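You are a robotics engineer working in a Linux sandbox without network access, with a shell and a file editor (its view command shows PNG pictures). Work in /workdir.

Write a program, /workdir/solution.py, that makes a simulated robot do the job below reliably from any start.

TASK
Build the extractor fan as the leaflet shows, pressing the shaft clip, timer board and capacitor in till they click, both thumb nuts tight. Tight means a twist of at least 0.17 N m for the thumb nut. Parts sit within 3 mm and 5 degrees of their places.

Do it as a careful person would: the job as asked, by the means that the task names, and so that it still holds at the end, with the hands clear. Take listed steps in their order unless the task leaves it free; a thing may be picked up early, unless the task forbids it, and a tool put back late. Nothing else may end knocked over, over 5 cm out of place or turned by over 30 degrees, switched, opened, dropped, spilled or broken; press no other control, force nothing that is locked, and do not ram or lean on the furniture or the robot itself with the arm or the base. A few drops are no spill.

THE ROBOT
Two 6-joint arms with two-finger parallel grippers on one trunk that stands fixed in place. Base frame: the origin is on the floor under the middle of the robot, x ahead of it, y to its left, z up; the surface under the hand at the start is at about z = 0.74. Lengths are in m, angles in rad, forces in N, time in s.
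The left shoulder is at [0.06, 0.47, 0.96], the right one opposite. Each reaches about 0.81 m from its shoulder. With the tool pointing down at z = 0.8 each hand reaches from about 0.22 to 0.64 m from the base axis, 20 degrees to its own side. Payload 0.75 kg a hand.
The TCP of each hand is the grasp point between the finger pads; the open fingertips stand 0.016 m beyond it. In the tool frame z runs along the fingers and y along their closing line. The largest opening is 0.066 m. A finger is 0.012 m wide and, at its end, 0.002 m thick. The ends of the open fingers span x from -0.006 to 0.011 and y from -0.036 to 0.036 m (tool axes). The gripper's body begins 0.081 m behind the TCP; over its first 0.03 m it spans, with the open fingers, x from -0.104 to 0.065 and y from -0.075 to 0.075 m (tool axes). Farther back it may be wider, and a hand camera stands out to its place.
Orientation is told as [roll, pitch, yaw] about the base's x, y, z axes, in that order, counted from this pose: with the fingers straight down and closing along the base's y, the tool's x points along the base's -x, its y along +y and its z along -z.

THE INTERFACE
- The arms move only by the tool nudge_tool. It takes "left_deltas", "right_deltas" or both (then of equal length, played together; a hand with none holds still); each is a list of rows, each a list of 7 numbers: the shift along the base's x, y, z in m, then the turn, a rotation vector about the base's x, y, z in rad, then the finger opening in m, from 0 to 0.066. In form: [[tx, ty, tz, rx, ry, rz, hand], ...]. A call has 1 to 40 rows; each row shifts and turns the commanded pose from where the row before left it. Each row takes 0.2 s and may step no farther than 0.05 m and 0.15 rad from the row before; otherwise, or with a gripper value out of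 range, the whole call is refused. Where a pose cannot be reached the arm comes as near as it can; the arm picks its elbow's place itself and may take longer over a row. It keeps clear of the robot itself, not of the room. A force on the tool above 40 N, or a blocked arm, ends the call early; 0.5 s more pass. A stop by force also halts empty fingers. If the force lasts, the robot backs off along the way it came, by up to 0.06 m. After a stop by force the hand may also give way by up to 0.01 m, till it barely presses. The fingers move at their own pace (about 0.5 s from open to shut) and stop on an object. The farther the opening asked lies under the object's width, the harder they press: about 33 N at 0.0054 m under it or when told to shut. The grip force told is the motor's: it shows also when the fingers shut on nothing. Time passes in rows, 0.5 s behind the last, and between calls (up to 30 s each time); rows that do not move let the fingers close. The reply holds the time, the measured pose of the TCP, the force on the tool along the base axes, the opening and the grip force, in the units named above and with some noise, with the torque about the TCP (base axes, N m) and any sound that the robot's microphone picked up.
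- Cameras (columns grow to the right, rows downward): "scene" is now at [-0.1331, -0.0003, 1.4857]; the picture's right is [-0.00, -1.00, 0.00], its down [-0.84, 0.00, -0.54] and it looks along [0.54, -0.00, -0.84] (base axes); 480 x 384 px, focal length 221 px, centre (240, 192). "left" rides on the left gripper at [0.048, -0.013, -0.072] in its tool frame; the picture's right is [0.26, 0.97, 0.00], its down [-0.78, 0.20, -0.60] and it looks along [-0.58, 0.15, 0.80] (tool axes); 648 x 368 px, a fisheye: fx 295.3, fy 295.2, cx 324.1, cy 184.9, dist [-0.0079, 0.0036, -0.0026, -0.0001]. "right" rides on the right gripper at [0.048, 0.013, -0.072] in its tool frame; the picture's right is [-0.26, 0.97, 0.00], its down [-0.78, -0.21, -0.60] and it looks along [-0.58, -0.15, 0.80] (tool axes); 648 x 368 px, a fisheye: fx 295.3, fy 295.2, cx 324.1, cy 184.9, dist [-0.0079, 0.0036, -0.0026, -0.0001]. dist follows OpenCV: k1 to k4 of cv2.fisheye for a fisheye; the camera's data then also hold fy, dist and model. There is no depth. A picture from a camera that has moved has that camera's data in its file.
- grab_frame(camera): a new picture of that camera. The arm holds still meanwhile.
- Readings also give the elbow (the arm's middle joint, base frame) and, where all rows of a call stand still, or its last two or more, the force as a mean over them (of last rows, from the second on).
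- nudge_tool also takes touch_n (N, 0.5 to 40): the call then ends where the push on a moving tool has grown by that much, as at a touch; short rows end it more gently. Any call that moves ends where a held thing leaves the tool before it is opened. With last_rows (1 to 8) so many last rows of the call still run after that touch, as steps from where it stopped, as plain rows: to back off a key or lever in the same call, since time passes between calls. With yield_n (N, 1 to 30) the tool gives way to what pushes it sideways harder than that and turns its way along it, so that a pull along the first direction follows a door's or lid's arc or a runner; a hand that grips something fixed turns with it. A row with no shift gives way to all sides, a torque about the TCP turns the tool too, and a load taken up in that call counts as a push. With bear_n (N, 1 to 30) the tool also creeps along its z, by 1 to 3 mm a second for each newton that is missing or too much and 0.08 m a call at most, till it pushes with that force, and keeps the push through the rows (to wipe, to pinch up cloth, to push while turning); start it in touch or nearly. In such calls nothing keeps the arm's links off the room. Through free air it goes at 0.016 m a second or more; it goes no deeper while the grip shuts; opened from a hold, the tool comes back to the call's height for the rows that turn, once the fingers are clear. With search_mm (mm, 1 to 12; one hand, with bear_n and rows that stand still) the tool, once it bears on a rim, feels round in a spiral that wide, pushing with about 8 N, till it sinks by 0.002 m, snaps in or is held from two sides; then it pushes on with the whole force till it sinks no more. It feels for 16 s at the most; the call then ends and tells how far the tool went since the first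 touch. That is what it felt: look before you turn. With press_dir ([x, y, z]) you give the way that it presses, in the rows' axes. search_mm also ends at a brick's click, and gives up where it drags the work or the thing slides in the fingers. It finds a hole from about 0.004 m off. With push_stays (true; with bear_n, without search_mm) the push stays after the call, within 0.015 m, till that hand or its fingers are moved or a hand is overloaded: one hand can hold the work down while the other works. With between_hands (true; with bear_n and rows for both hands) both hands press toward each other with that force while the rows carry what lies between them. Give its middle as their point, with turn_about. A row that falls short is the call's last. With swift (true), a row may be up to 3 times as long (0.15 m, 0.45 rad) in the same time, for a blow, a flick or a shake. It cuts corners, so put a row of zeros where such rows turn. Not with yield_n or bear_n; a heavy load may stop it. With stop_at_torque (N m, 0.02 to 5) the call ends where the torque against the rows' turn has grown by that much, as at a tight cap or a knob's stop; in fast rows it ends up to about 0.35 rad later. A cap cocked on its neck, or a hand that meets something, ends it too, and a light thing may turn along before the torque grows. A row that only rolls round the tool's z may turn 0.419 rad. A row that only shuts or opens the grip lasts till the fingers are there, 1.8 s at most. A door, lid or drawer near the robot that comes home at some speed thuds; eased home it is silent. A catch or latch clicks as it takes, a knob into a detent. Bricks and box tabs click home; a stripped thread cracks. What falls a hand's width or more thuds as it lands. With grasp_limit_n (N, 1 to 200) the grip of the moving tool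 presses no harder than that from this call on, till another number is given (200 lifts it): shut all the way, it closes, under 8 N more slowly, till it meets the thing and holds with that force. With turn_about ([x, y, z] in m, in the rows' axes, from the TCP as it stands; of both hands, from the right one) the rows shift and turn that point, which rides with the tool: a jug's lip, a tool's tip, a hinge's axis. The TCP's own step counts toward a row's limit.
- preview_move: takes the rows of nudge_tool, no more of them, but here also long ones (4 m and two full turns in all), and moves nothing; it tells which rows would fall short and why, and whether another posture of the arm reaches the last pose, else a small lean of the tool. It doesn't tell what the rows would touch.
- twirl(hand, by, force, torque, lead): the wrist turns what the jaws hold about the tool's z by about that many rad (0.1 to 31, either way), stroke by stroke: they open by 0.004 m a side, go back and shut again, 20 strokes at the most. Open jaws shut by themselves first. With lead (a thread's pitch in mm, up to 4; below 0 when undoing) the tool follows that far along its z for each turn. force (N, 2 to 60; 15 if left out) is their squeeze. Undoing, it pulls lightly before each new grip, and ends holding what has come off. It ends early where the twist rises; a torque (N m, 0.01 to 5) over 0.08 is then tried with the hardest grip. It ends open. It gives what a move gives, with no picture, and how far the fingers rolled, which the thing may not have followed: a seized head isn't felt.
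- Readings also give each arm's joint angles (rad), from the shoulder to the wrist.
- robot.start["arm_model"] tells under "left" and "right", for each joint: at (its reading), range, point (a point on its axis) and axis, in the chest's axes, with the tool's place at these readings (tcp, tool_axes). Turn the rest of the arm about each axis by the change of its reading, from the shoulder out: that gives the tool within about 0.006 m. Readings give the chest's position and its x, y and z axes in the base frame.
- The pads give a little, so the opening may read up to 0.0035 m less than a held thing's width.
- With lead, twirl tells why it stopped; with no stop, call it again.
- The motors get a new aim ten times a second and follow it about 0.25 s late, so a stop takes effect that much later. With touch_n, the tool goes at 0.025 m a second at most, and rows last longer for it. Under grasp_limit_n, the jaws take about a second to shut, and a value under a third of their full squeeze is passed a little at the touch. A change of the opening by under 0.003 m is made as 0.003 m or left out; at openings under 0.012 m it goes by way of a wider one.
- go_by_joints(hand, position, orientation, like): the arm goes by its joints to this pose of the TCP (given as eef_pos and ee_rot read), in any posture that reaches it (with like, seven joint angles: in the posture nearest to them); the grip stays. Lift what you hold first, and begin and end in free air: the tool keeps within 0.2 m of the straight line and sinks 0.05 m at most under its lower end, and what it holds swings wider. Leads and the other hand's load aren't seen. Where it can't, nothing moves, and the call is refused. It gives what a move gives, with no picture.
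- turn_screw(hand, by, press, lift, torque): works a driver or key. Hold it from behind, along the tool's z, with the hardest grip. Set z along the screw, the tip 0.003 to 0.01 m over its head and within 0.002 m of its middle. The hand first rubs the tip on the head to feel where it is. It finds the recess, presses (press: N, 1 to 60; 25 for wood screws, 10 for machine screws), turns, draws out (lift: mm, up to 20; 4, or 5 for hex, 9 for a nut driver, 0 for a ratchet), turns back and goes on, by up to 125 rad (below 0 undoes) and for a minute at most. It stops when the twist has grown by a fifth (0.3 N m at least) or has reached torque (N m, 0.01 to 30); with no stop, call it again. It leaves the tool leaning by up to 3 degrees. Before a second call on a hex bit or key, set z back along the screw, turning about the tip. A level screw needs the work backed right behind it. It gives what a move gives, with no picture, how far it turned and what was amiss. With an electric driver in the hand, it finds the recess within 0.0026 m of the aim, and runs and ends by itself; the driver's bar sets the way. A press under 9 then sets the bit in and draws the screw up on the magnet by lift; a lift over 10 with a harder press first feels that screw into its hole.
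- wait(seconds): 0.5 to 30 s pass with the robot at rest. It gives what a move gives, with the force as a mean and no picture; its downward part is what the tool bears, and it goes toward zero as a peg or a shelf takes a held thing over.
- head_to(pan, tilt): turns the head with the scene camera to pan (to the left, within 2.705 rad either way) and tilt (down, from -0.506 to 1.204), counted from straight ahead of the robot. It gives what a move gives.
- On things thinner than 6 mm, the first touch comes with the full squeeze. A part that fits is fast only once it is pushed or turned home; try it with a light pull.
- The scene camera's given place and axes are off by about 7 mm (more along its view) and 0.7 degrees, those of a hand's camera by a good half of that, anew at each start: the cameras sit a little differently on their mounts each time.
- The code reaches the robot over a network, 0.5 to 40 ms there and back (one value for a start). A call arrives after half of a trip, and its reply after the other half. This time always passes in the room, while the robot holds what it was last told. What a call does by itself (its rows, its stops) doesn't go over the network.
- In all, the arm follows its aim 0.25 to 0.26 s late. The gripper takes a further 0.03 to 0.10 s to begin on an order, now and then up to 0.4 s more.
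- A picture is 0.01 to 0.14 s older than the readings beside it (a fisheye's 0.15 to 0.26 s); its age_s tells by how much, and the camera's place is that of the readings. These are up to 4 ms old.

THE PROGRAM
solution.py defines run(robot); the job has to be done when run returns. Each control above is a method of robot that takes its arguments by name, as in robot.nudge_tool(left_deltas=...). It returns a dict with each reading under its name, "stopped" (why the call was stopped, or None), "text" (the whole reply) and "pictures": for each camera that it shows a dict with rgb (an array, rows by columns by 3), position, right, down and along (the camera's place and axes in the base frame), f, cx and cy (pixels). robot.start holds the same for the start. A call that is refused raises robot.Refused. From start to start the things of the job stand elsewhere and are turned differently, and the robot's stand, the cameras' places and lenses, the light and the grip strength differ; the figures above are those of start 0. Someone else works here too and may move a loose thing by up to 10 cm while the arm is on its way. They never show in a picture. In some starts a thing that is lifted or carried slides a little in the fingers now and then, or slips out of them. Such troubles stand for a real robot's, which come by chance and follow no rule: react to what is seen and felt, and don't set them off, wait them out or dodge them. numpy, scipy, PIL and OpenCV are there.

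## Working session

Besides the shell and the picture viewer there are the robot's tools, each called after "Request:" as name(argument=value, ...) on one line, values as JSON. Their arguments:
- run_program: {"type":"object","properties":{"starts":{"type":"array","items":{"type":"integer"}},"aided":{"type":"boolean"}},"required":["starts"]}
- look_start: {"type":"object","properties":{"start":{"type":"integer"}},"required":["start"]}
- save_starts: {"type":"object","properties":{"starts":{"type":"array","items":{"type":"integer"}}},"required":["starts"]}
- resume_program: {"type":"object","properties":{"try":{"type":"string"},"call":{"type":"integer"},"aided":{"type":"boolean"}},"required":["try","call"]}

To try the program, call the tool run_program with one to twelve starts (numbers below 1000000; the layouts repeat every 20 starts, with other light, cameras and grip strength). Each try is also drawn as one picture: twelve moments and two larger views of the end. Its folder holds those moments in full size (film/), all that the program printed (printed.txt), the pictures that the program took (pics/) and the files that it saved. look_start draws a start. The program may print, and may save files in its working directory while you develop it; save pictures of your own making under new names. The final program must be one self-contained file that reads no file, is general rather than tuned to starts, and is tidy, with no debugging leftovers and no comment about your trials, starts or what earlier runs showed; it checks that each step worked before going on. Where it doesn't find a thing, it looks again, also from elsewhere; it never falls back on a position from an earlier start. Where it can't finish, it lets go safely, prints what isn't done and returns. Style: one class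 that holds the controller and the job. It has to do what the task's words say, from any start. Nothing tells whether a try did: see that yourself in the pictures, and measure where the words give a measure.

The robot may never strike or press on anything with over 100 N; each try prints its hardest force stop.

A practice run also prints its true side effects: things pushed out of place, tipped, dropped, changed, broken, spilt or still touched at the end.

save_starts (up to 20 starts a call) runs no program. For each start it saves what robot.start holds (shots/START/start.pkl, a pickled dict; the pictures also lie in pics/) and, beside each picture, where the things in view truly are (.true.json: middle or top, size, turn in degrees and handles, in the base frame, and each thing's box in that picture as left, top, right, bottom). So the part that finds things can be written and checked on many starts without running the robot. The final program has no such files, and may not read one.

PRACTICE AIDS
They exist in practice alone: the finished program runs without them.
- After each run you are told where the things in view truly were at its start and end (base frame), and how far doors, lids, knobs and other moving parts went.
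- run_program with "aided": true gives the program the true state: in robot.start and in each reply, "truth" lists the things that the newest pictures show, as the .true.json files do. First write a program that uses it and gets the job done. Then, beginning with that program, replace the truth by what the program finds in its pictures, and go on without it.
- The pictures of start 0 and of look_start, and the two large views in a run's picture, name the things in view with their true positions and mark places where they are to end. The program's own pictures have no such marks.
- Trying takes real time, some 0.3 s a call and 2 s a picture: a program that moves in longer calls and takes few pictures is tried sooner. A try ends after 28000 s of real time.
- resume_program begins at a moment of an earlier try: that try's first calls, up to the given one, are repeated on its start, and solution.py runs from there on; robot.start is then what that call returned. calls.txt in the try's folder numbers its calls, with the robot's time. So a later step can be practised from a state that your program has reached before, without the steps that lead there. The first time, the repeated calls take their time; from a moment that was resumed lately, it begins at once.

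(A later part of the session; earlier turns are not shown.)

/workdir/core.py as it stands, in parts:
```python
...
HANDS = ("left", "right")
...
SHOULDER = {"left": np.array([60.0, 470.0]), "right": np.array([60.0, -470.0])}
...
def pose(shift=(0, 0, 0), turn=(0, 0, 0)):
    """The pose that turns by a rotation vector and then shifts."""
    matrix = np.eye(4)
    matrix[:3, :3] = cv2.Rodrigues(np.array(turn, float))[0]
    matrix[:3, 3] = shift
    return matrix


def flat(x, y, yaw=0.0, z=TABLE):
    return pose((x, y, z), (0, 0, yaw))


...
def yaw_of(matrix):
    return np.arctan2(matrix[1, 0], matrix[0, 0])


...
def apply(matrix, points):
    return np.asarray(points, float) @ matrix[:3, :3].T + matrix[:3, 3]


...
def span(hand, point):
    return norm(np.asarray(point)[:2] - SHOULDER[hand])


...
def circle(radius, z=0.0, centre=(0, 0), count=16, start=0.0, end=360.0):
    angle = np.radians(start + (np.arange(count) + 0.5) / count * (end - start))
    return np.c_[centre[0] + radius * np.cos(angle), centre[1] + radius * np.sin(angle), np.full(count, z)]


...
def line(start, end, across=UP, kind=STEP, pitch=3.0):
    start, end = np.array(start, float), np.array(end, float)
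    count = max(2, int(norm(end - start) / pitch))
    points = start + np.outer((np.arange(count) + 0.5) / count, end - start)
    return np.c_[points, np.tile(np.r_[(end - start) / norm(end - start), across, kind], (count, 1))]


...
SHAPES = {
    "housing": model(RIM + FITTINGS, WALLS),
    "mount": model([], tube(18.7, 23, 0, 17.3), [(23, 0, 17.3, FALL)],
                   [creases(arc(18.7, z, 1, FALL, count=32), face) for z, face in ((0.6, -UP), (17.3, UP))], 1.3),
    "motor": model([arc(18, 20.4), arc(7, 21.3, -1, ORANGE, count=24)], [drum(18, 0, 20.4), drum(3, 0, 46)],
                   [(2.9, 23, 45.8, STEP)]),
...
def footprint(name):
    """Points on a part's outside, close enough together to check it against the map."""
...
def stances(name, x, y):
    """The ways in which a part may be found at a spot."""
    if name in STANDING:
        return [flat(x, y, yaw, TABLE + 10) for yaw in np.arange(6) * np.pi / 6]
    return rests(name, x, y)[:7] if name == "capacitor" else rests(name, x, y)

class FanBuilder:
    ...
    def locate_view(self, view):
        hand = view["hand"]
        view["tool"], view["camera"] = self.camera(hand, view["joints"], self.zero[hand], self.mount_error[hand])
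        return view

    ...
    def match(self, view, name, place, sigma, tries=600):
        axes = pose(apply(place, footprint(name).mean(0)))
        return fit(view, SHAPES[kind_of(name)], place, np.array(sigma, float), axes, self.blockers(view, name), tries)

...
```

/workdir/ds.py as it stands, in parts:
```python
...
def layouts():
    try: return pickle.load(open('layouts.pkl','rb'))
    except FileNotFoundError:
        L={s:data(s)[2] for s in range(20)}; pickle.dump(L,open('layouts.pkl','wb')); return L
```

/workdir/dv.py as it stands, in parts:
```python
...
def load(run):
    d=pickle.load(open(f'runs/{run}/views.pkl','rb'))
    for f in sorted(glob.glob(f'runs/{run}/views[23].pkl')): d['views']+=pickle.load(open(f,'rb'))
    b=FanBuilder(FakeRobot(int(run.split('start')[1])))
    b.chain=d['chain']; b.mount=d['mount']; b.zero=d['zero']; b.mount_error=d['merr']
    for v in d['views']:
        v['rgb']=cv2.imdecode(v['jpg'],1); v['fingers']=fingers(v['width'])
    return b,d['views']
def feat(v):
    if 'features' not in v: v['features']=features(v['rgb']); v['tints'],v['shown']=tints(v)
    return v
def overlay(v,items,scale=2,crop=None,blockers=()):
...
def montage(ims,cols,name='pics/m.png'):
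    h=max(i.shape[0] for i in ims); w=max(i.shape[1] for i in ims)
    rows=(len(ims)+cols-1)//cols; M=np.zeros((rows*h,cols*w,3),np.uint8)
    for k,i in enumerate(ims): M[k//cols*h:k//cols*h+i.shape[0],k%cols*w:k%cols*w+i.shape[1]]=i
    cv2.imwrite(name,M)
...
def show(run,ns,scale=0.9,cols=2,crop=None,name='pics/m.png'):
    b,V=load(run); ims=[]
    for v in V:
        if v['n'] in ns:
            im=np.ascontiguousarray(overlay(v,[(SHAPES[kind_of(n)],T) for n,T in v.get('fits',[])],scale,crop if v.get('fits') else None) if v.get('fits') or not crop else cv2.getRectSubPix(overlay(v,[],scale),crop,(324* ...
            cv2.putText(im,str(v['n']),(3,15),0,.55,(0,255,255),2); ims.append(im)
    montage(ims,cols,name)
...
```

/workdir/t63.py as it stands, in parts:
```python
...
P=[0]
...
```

View /workdir/pics/m.png

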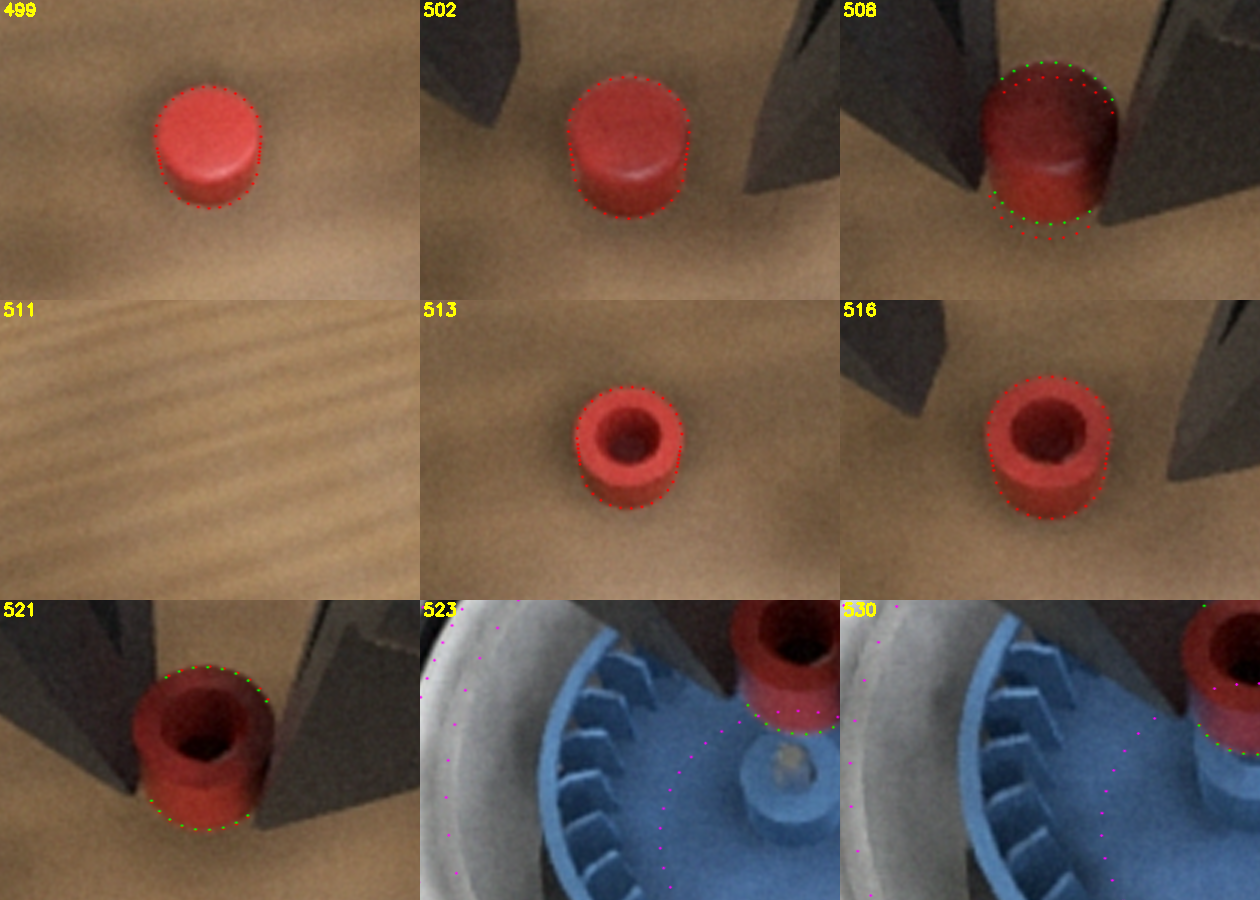

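```bash
cd /workdir && python3 - <<'E'
from dv import *
b,V=load('040_start120')
print([(v['n'],v['hand'][0]) for v in V])
ns=[v['n'] for v in V if v['hand']=='right'][:6]
show('040_start120',ns,0.9,2,name='pics/a.png')
show('040_start131',(487,491,501,504),0.9,2,name='pics/b.png')
show('040_start123',(862,866,874,879,883,888,890,911,913),2.5,3,(420,300),name='pics/c.png')
E
```

```text
[(3, 'l'), (5, 'l'), (7, 'l'), (9, 'l'), (11, 'l'), (13, 'l'), (16, 'r'), (18, 'r'), (20, 'r'), (22, 'r'), (24, 'r'), (26, 'r'), (29, 'l'), (31, 'l'), (33, 'l'), (35, 'l'), (37, 'l'), (39, 'l'), (41, 'l'), (44, 'r'), (46, 'r'), (48, 'r'), (50, 'r'), (52, 'r'), (54, 'r'), (56, 'r'), (58, 'r'), (61, 'l'), (63, 'l'), (65, 'l'), (67, 'l'), (69, 'l'), (71, 'l'), (74, 'r'), (76, 'r'), (78, 'r'), (80, 'r'), (82, 'r'), (84, 'r'), (87, 'l'), (89, 'l'), (91, 'l'), (93, 'l'), (95, 'l'), (97, 'l'), (100, 'r'), (102, 'r'), (104, 'r'), (106, 'r'), (108, 'r'), (110, 'r')]
```

View /workdir/pics/a.png

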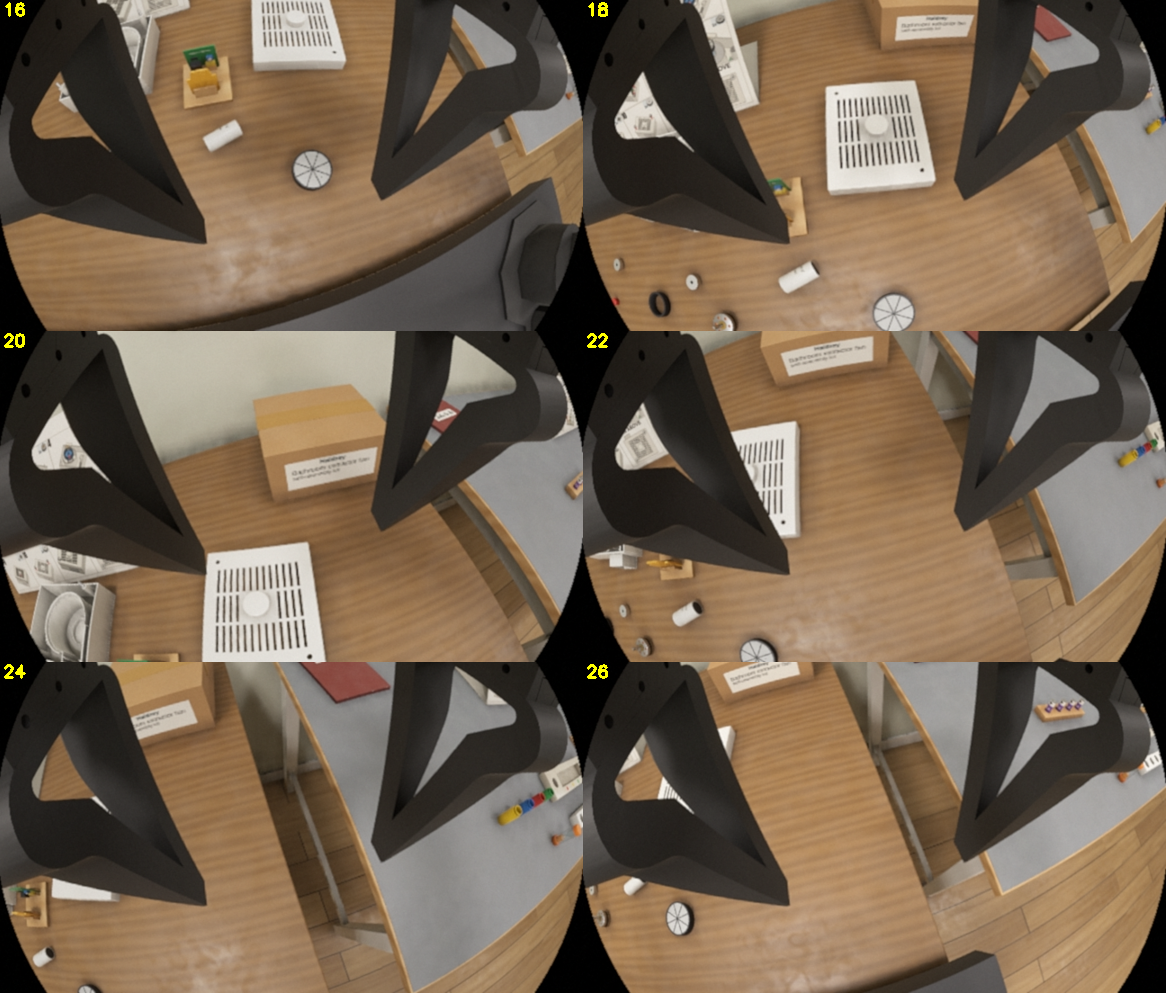

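View /workdir/pics/b.png

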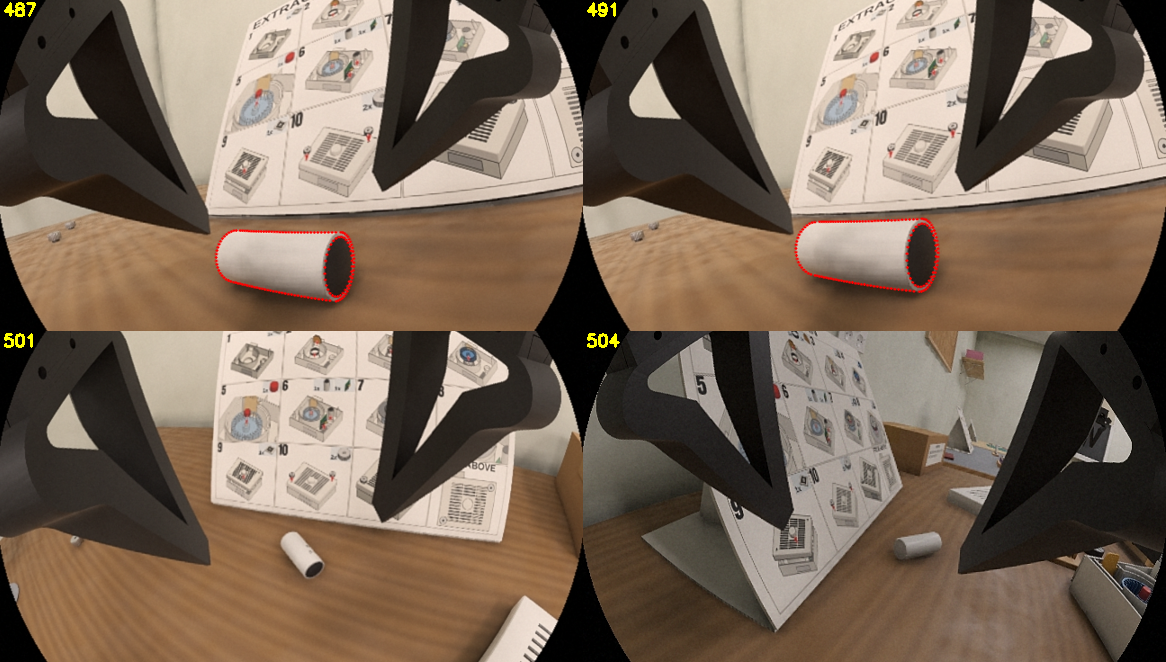

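View /workdir/pics/c.png

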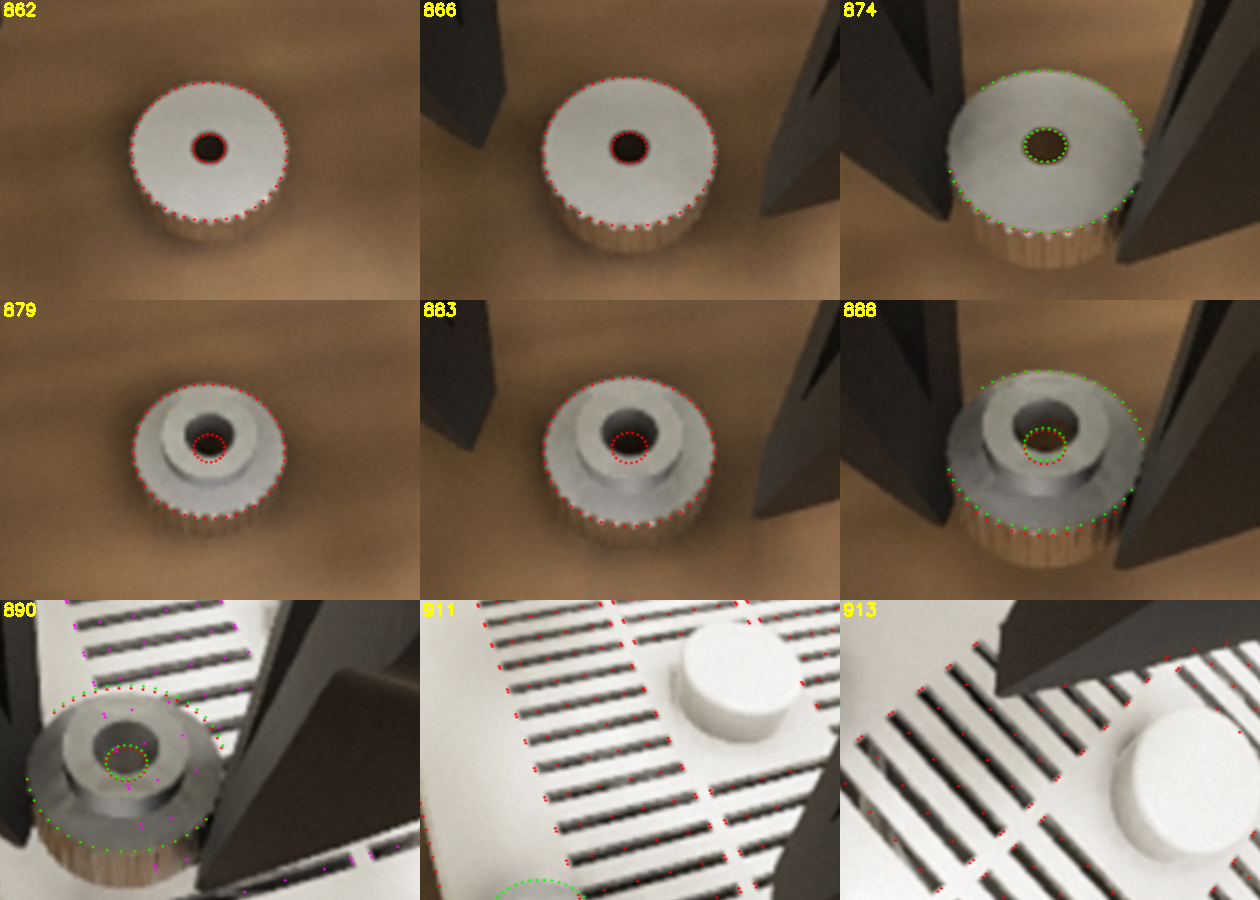

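```bash
cd /workdir && grep -E "candidate housing|study|calibrated" runs/040_start120/out.txt | cut -c1-200 | head -40; for f in runs/03[5-9]*/out.txt runs/040*/out.txt; do echo $f $(grep "candidate housing" $f | head -3 | sed 's/.*housing//' | tr -s ' ' | tr '\n' ';'); done; cat t26.py
```

```text
[26 39s] candidate housing [ 610. -230.] 0.74 [0.49, 0.35]
[26 39s] candidate housing [640. 106.] 0.52 [0.54, 0.43]
[26 39s] candidate housing [ 682. -230.] 0.49 [0.5, 0.35]
[26 39s] candidate housing [604. 574.] 0.36 [0.15, 0.08]
[26 39s] candidate housing [ 634. -296.] 0.29 [0.29, 0.26]
[26 39s] candidate housing [ 778. -620.] 0.29 [0.16]
[26 39s] candidate housing [ 544. -254.] 0.25 [0.45, 0.47]
[26 39s] candidate housing [490. 856.] 0.24 [0.16]
[26 39s] candidate housing [382. 856.] 0.23 [0.04, 0.06]
[26 39s] candidate housing [592. 160.] 0.22 [0.55, 0.43]
[26 39s] candidate housing [592.  52.] 0.22 [0.43]
[26 39s] candidate housing [784. 322.] 0.21 [0.2, 0.16]
[26 39s] candidate housing [ 784. -422.] 0.18 [0.2, 0.17]
[26 39s] candidate housing [628. 508.] 0.17 [0.11, 0.14]
[26 39s] candidate housing [ 556. -182.] 0.17 [0.5, 0.41]
[26 39s] candidate housing [250.  -8.] 0.16 [0.05, 0.04]
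[29 77s] study left 0 0.1 False
[31 79s] study left 0 0.5 False
[33 81s] study left 0.7 0.45 False
[35 83s] study left 0.9 0 False
[37 86s] study left 1.9 0 False
[39 89s] study left -0.7 0.45 False
[41 90s] study left -0.9 0 False
[44 101s] study right 0 0.1 False
[46 104s] study right 0 0.5 False
[48 108s] study right 0.7 0.45 False
[50 111s] study right 0.9 0 False
[52 113s] study right 1.9 0 False
[54 119s] study right -0.7 0.45 False
[56 122s] study right -0.9 0 False
[58 124s] study right -1.9 0 False
runs/035_start100/out.txt [ 610. -230.] 0.71 [0.44, 0.32]; [628. 118.] 0.54 [0.8, 0.77]; [ 682. -236.] 0.46 [0.39, 0.28];
runs/035_start101/out.txt [ 694. -272.] 0.77 [0.39, 0.38]; [784. 172.] 0.56 [0.24]; [406. 124.] 0.51 [0.78, 0.85];
runs/035_start102/out.txt [568. 82.] 0.67 [0.77]; [ 604. -164.] 0.6 [0.47, 0.44]; [262. 856.] 0.52 [0.11, 0.12];
runs/035_start103/out.txt [ 574. -368.] 0.74 [0.47, 0.49]; [544. -8.] 0.61 [0.81, 0.77]; [ 568. -296.] 0.43 [0.49, 0.58];
runs/035_start116/out.txt [364. 118.] 0.55 [0.78]; [772. 130.] 0.53 [0.23]; [ 610. -116.] 0.52 [0.43, 0.29];
runs/035_start117/out.txt [ 610. -230.] 0.71 [0.42, 0.31]; [784. 82.] 0.58 [0.38]; [412. 4.] 0.55 [0.84, 0.73];
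runs/039_start107/out.txt [694. -98.] 0.76 [0.45, 0.46]; [604. 190.] 0.71 [0.81, 0.79]; [580. 124.] 0.48 [0.79, 0.81];
runs/039_start114/out.txt [562. -74.] 0.62 [0.43]; [412. 340.] 0.58 [0.82, 0.8]; [ 772. -284.] 0.44 [0.18, 0.2];
runs/039_start116/out.txt [364. 112.] 0.54 [0.77]; [772. 130.] 0.53 [0.23]; [568. -98.] 0.51 [0.42];
runs/039_start117/out.txt [ 610. -230.] 0.71 [0.44, 0.3]; [784. 64.] 0.58 [0.38]; [412. 4.] 0.56 [0.83, 0.71];
runs/039_start118/out.txt [ 592. -236.] 0.75 [0.37, 0.39]; [520. 100.] 0.67 [0.84]; [388. 856.] 0.51 [0.16, 0.17];
runs/039_start119/out.txt [ 670. -104.] 0.76 [0.53, 0.24]; [364. 154.] 0.66 [0.81]; [ 784. -356.] 0.35 [0.24, 0.22];
runs/040_start120/out.txt [ 610. -230.] 0.74 [0.49, 0.35]; [640. 106.] 0.52 [0.54, 0.43]; [ 682. -230.] 0.49 [0.5, 0.35];
runs/040_start121/out.txt [ 700. -272.] 0.76 [0.39, 0.33]; [406. 124.] 0.56 [0.73, 0.84]; [784. 172.] 0.5 [0.22];
runs/040_start122/out.txt [574. 82.] 0.7 [0.73]; [ 616. -164.] 0.62 [0.48, 0.37]; [250. 856.] 0.59 [0.09, 0.09];
runs/040_start123/out.txt [ 574. -368.] 0.75 [0.43, 0.49]; [544. -2.] 0.65 [0.82, 0.77]; [748. 772.] 0.46 [0.19];
runs/040_start124/out.txt [ 628. -200.] 0.73 [0.33, 0.38]; [460. 136.] 0.6 [0.88, 0.82]; [ 766. -452.] 0.51 [0.23];
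runs/040_start125/out.txt [598. -80.] 0.63 [0.39, 0.37]; [502. 148.] 0.58 [0.82, 0.81]; [238. 856.] 0.51 [0.16, 0.03];
runs/040_start126/out.txt [ 652. -224.] 0.76 [0.41, 0.44]; [586. 40.] 0.68 [0.82, 0.81]; [640. 778.] 0.42 [0.19];
runs/040_start128/out.txt [ 598. -188.] 0.7 [0.4, 0.46]; [394. 280.] 0.56 [0.84, 0.84]; [ 760. -404.] 0.52 [0.23, 0.27];
runs/040_start129/out.txt [ 682. -218.] 0.8 [0.37, 0.26]; [544. 40.] 0.66 [0.86]; [ 784. -452.] 0.53 [0.25];
runs/040_start130/out.txt [ 616. -116.] 0.75 [0.46, 0.3]; [580. 172.] 0.6 [0.81, 0.82]; [ 772. -344.] 0.49 [0.22, 0.18];
runs/040_start131/out.txt [ 604. -236.] 0.71 [0.47, 0.32]; [520. 172.] 0.58 [0.82, 0.85]; [772. 82.] 0.55 [0.38];
runs/040_start135/out.txt [ 592. -152.] 0.67 [0.52, 0.53]; [496. 184.] 0.59 [0.83, 0.8]; [ 772. -374.] 0.48 [0.22, 0.2];
from ds import *
import time
for s in eval(sys.argv[1]):
    b,V,W=data(s); t=time.time(); out=[]; log=[]
    b.note=lambda *a: log.append(a)
    b.sightings=[]; b.zero={h:np.zeros(6) for h in HANDS}; b.mount_error={h:np.zeros(6) for h in HANDS}
    V=[feat(b.locate_view(v)) for v in V]; S=V[:12]
    p=b.detect(S[:6],'housing',3)
    if p is None: print(s,'NO HOUSING',log); continue
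    b.where['housing']=flat(p[0,3],p[1,3],yaw_of(p)); out.append('first %s %.0f'%((p-W['housing'])[:2,3].round(),np.degrees(wrap(yaw_of(p)-yaw_of(W['housing'])))))
    out.append(sorted([(round(float(l[3]),2),l[4]) for l in log])[::-1][:2])
    r=''
    for v in V[12:]+S:
        b.locate_view(v); rough=sum(x['hand']==v['hand'] for x in b.sightings)<3
        r+='01'[b.sight_housing(v,(12,12,6,3,3,4) if rough else (3,3,3,1,1,1),3000 if rough else 600)]
    m=b.calibrate(); out.append(f"{r} {len(m)} {m.max():.1f} {(b.where['housing']-W['housing'])[:2,3].round()} {time.time()-t:.0f}s")
    S=[b.locate_view(v) for v in S]
    for n in PARTS[1:]:
        log.clear(); p=b.detect(S,n)
        if p is None: out.append(f'{n} MISSING'); continue
        b.where[n]=p
        if n in MARKS:
            e=b.face(S,n); p=b.where[n]; out.append((n,round(float(e),1),[(l[2],round(float(l[3]),1)) for l in log if l[0]=='face']))
        c=footprint(n).mean(0)
        ref=min([W[k] for k in W if kind_of(k)==kind_of(n)],key=lambda T:norm(apply(T,c)-apply(p,c)))
        e=norm(apply(ref,c)-apply(p,c)); ax=2 if n=='capacitor' else 0
        a=np.degrees(np.arccos(np.clip(ref[:3,ax]@p[:3,ax],-1,1)))
        if n in('cover','flap'): a=min(a,180-a)
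        if HANDLING[kind_of(n)][3]>2 and n!='capacitor': a=0
        if e>16 or a>6: out.append(f'{n} e{e:.0f} a{a:.0f}')
    print(s,'%.0fs'%(time.time()-t),out,flush=True)
    pickle.dump(b.where,open(f'/tmp/where{s}.pkl','wb'))
```

```bash
cd /workdir && cat > t80.py <<'E'
from dv import *
import time
b,V=load('040_start120')
S=[feat(b.locate_view(v)) for v in V[:12]]
T=[t for v in V[:12] for t in v['truth'] if t['name']=='fan housing'][0]; print(T['centre'],T['yaw'])
H=flat(T['centre'][0]*1000,T['centre'][1]*1000,np.radians(T['yaw']))@pose((0,-11.5,0))
ims=[]
for v in S:
    f=b.match(v,'housing',H,(25,25,8,3,3,8),6000)
    print(v['n'],v['hand'],f['change'][:3],np.degrees(f['change'][3:]),round(f['found']),round(f['match'],2))
    if f['found']>60: ims.append(overlay(v,[(SHAPES['housing'],f['place'])],2,(400,400)))
for v in S[1:3]:
  for p in stances('housing',640,106):
    f=b.match(v,'housing',p,(35,35,3,1.5,1.5,12)); print(v['n'],round(np.degrees(yaw_of(p))),f['change'][:3],np.degrees(f['change'][3:]),round(f['found']),round(f['match'],2))
montage(ims,3)
E
python3 t80.py
```

```text
[0.628, 0.126, 0.782] 81.0
3 left [  8.97 -10.78   1.84] [ 1.18 -0.26 -0.31] 190 0.43
5 left [ 7.41 -5.8  -3.88] [ 0.03 -0.47 -0.86] 198 0.56
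7 left [ 1.89 -1.63 -3.55] [ 1.24  0.9  -1.25] 223 0.55
9 left [0. 0. 0.] [0. 0. 0.] 0 0.0
11 left [0. 0. 0.] [0. 0. 0.] 0 0.0
13 left [0. 0. 0.] [0. 0. 0.] 0 0.0
16 right [-0.75  4.94 -0.08] [ 0.19  0.4  -2.18] 10 0.4
18 right [-23.54  10.9   -0.05] [ 0.   -0.08 -8.08] 49 0.43
20 right [-25.36 -23.11 -15.75] [-1.88 -0.14  5.35] 142 0.6
22 right [-38.32 -25.67  -6.77] [ 0.21 -1.73  4.97] 48 0.75
24 right [0. 0. 0.] [0. 0. 0.] 0 0.0
26 right [0. 0. 0.] [0. 0. 0.] 0 0.0
5 0 [ 2.46 27.25  0.22] [ 0.9  -0.13 -9.51] 93 0.23
5 30 [16.96 20.58  0.37] [ 0.6  -0.31 12.3 ] 51 0.13
5 60 [ 4.67  8.45 -2.85] [ 0.01 -0.27 20.05] 196 0.55
5 90 [ 6.24 14.19 -2.89] [ 0.09 -0.26 -9.93] 197 0.55
5 120 [-8.54 11.82 -1.28] [-0.08 -0.14 -5.91] 99 0.27
5 150 [25.18 22.68 -0.9 ] [ 1.38  0.4  20.52] 97 0.25
5 180 [19.37 24.24 -1.01] [ 1.36  0.85 -9.41] 98 0.25
5 -150 [-22.05 -17.31  -0.87] [ -0.39  -0.14 -11.42] 69 0.24
5 -120 [ -2.4  -27.7   -1.72] [-0.41  1.29 19.19] 101 0.38
5 -90 [ 4.07 10.11 -1.99] [ 1.27  1.19 -9.39] 109 0.29
5 -60 [-26.51   0.82   0.14] [ 0.29 -0.19  4.11] 47 0.14
5 -30 [-3.07 28.76  0.26] [ 0.55 -0.54 20.38] 92 0.23
7 0 [25.79 -1.3  -1.01] [ 1.38 -1.87 -9.44] 95 0.25
7 30 [13.15  8.18 -0.48] [ 0.35 -0.31  0.32] 100 0.26
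7 60 [-1.12 15.88 -1.13] [-0.47  2.53 18.6 ] 183 0.45
7 90 [ 1.2  18.5  -3.15] [  1.28   1.   -10.25] 221 0.54
7 120 [-2.02 40.37  1.71] [-0.5  -0.61 -2.31] 49 0.12
7 150 [-9.33 25.82 -0.11] [-0.16 -0.17 13.17] 56 0.16
7 180 [-24.5   25.82   2.57] [-0.07 -1.28 -8.1 ] 90 0.26
7 -150 [-23.14 -15.12  -2.09] [ 0.43 -0.06  2.14] 79 0.21
7 -120 [-15.76  23.6   -4.2 ] [ 1.   -0.73 19.95] 108 0.29
7 -90 [-3.55 19.05 -0.27] [ -0.26  -0.08 -10.43] 119 0.3
7 -60 [ -9.02 -33.53  -0.34] [ 0.41 -0.45 -2.9 ] 49 0.12
7 -30 [-21.89  11.28   0.7 ] [-0.31  2.12 18.27] 100 0.3
```

View /workdir/pics/m.png

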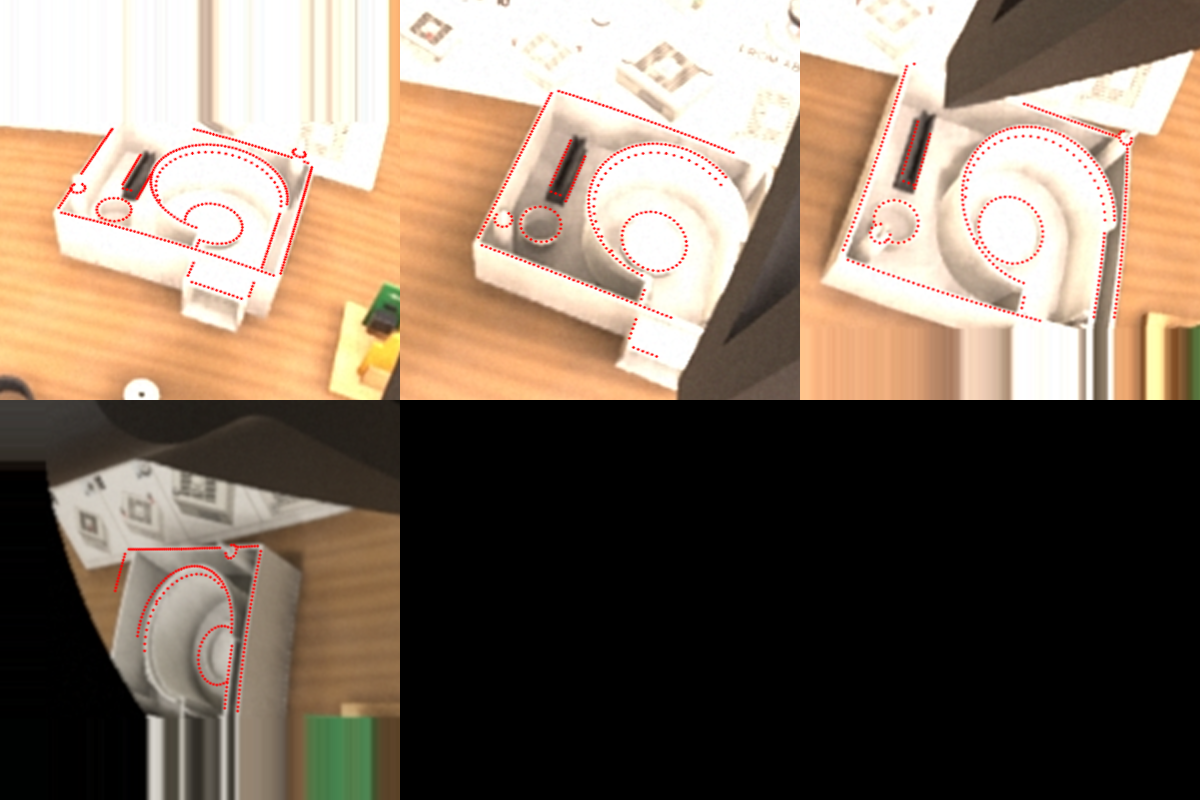

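```bash
cd /workdir && cat > t81.py <<'E'
import pickle,glob,numpy as np
R=[]
for f in sorted(glob.glob('shots/*/start.pkl'),key=lambda f:int(f.split('/')[1])):
    d=pickle.load(open(f,'rb'))
    for h in('left','right'):
        im=d['pictures'][h]['rgb'].astype(float); c=im[40:330,200:450].reshape(-1,3); w=c[(c[:,0]>1.25*c[:,2])&(c[:,0]>40)]
        R.append((int(f.split('/')[1]),h[0],*np.median(w,0).astype(int)))
R.sort(key=lambda r:r[3]); print(len(R)); print(R[:6]); print(R[-14:]); print(np.percentile([r[3] for r in R],[5,25,50,75,95]))
import cv2
for run in sorted(glob.glob('runs/040*'))+sorted(glob.glob('runs/039*'))+sorted(glob.glob('runs/035*')):
    V=pickle.load(open(run+'/views.pkl','rb'))['views']; o=[]
    for h in('left','right'):
        g=[]
        for v in V:
            if v['hand']==h:
                c=cv2.imdecode(v['jpg'],1)[40:330,200:450].reshape(-1,3).astype(float); w=c[(c[:,0]>1.25*c[:,2])&(c[:,0]>40)]
                if len(w)>5000: g.append(np.median(w[:,1]))
        o.append((int(g[0]),np.percentile(g,[0,50,100]).astype(int).tolist()))
    print(run,o)
E
python3 t81.py | sed 's/np.int64//g'
```

```text
160
[(249, 'l', (87), (67), (43)), (234, 'r', (91), (70), (48)), (222, 'l', (94), (72), (50)), (103, 'l', (95), (75), (52)), (247, 'l', (102), (76), (49)), (18, 'l', (100), (77), (49))]
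[(16, 'r', (170), (137), (98)), (100, 'l', (175), (137), (89)), (214, 'r', (171), (137), (92)), (220, 'l', (179), (139), (94)), (230, 'r', (176), (140), (97)), (11, 'r', (185), (143), (97)), (212, 'r', (181), (144), (102)), (245, 'r', (186), (146), (107)), (241, 'r', (177), (150), (113)), (100, 'r', (192), (151), (102)), (231, 'r', (190), (151), (105)), (218, 'r', (193), (152), (101)), (225, 'r', (189), (155), (110)), (250, 'r', (207), (170), (123))]
[ 79.    93.75 107.   119.25 143.05]
runs/040_start120 [(188, [139, 161, 188]), (117, [84, 113, 130])]
runs/040_start121 [(125, [79, 119, 143]), (116, [83, 100, 125])]
runs/040_start122 [(119, [43, 113, 155]), (113, [85, 101, 114])]
runs/040_start123 [(114, [42, 104, 122]), (129, [83, 113, 129])]
runs/040_start124 [(110, [65, 91, 110]), (108, [81, 96, 108])]
runs/040_start125 [(104, [62, 94, 129]), (138, [64, 112, 152])]
runs/040_start126 [(126, [83, 121, 146]), (116, [94, 107, 123])]
runs/040_start128 [(116, [53, 98, 120]), (124, [84, 105, 124])]
runs/040_start129 [(123, [56, 112, 142]), (143, [52, 125, 154])]
runs/040_start130 [(125, [68, 109, 132]), (103, [63, 89, 103])]
runs/040_start131 [(85, [61, 75, 93]), (139, [44, 108, 139])]
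runs/040_start135 [(115, [62, 92, 129]), (113, [80, 93, 113])]
runs/039_start107 [(100, [44, 82, 108]), (119, [50, 100, 120])]
runs/039_start114 [(137, [51, 112, 148]), (123, [39, 123, 135])]
runs/039_start116 [(110, [50, 93, 111]), (117, [69, 104, 119])]
runs/039_start117 [(97, [61, 90, 123]), (137, [76, 111, 137])]
runs/039_start118 [(110, [65, 100, 125]), (145, [108, 139, 147])]
runs/039_start119 [(130, [82, 112, 145]), (169, [114, 138, 169])]Traceback (most recent call last):
  File "/workdir/t81.py", line 11, in <module>
    V=pickle.load(open(run+'/views.pkl','rb'))['views']; o=[]
                  ~~~~^^^^^^^^^^^^^^^^^^^^^^^
FileNotFoundError: [Errno 2] No such file or directory: 'runs/035_start100/views.pkl'
```

```bash
cd /workdir && cat rl.py ds.py | head -80; python3 - <<'E'
from ds import *
L=layouts()
import matplotlib; matplotlib.use('Agg'); import matplotlib.pyplot as plt
E
```

```text
"random layouts like the real ones"
from ds import *
from scipy.spatial import cKDTree
L=layouts()
def random_layout(seed):
    rng=np.random.default_rng(seed)
    while True:
        W={}; pts=[]
        for n in ('holder','housing','cover','ring','impeller','filter','mount','motor','capacitor','clip','nut 1','nut 2'):
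            for _ in range(60):
                s=rng.integers(20)
                if n not in L[s]: continue
                T=L[s][n]; c=apply(T,footprint(n).mean(0)); yaw=rng.uniform(-.15,.15) if n=='holder' else rng.integers(4)*np.pi/2+rng.uniform(-.2,.2) if n in('housing','cover') else rng.uniform(0,6.28)
                C=pose((*(c[:2]+rng.uniform(-35,35,2)),0),(0,0,yaw))@pose((-c[0],-c[1],0)); T=C@T
                P=apply(T,footprint(n))[:,:2]; c=P.mean(0)
                if min(span(h,c) for h in HANDS)>(665 if n=='housing' else 633 if n=='holder' else 737) or P[:,0].min()<215 or P[:,0].max()>790: continue
                if pts and cKDTree(np.vstack(pts)).query(P)[0].min()<22: continue
                W[n]=T; pts.append(P)
                if n=='holder':
                    for o in ('flap','board'): W[o]=C@L[s][o]
                break
            else: break
        else: return W
if __name__=='__main__':
    import time
    for seed in eval(sys.argv[1]):
        b=FanBuilder(FakeRobot(0)); b.where=random_layout(seed); t=time.time(); H=b.where['holder']
        b.note=lambda *a: print(seed,'holder',H[:2,3].round(),round(np.degrees(yaw_of(H))),'->',a[1].round(),round(a[2]),len(a[3]),'%.0f n%d %.0fs'%(a[4],np.isfinite(a[5]).sum(),time.time()-t),flush=True)
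        try: b.choose_stand()
        except b.Failed as e: pass
"dataset helpers: survey runs of all 20 layouts"
from dv import *
NAMES={'fan housing':'housing','draught flap':'flap','rubber motor mount':'mount','fan motor':'motor','blue impeller':'impeller','grey inlet ring':'ring','round lint filter':'filter','grille cover':'cover','red shaft clip':'clip','timer board':'board','capacitor':'capacitor','thumb nut':'nut','small slotted holder':'holder'}
def runof(s): return f'015_start{s}' if s<10 else f'016_start{s}'
def true_where(views):
    W={}
    for v in views:
        for t in v['truth']:
            n=NAMES.get(t['name'])
            if not n: continue
            c=np.array(t['centre'])*1000; yaw=np.radians(t['yaw'])
            T=flat(c[0],c[1],yaw,750. if n in('flap','board') else TABLE)
            if n=='housing': T=T@pose((0,-11.5,0))
            if n=='capacitor': T=T@pose(turn=(0,0,np.pi))@LYING
            if n=='board': T=T@pose((-5.5,0,0),(0,0.02,0))
            if n=='nut': n='nut 1' if 'nut 1' not in W or norm(W['nut 1'][:2,3]-T[:2,3])<5 else 'nut 2'
            W.setdefault(n,T)
    return W
def data(s):
    b,V=load(runof(s)); st=pickle.load(open(f'runs/{runof(s)}/state60.pkl','rb'))
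    b.sightings=st['sightings']; return b,V,true_where(V)
def layouts():
    try: return pickle.load(open('layouts.pkl','rb'))
    except FileNotFoundError:
        L={s:data(s)[2] for s in range(20)}; pickle.dump(L,open('layouts.pkl','wb')); return LTraceback (most recent call last):
  File "<stdin>", line 3, in <module>
ModuleNotFoundError: No module named 'matplotlib'
```

```bash
cd /workdir && python3 - <<'E'
from ds import *
L=layouts()
im=np.full((800,1300,3),255,np.uint8); P=lambda c:(int(650-c[1]),int(850-c[0]))
for h in HANDS:
    for r in (600,700,736,810): cv2.circle(im,P(SHOULDER[h]),r,(200,200,200),1)
cv2.line(im,P((0,0)),P((850,0)),(200,200,200))
S=[]
for s,W in L.items():
    for n,T in W.items():
        if n in('flap','board'): continue
        c=apply(T,footprint(n).mean(0)); col={'housing':(0,0,255),'cover':(255,0,0),'holder':(0,160,0),'capacitor':(200,0,200)}.get(n,(0,0,0))
        cv2.circle(im,P(c),3,col,-1); cv2.putText(im,n[:3],(P(c)[0]+3,P(c)[1]),0,.35,col,1); S.append((round(min(span(h,c) for h in HANDS)),n,s))
cv2.imwrite('pics/m.png',im); print(sorted(S)[::-1][:30])
E
```

```text
[(737, 'cover', 7), (735, 'cover', 19), (731, 'capacitor', 11), (710, 'clip', 6), (708, 'nut 1', 18), (707, 'capacitor', 4), (702, 'capacitor', 15), (697, 'nut 1', 1), (691, 'ring', 17), (691, 'nut 2', 1), (691, 'cover', 9), (691, 'capacitor', 18), (687, 'mount', 5), (682, 'cover', 1), (680, 'mount', 8), (679, 'cover', 5), (675, 'ring', 4), (672, 'clip', 4), (671, 'cover', 10), (671, 'clip', 12), (665, 'housing', 6), (664, 'motor', 17), (664, 'housing', 0), (663, 'mount', 17), (663, 'mount', 3), (662, 'housing', 3), (661, 'ring', 3), (661, 'clip', 1), (660, 'nut 2', 5), (659, 'cover', 6)]
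```

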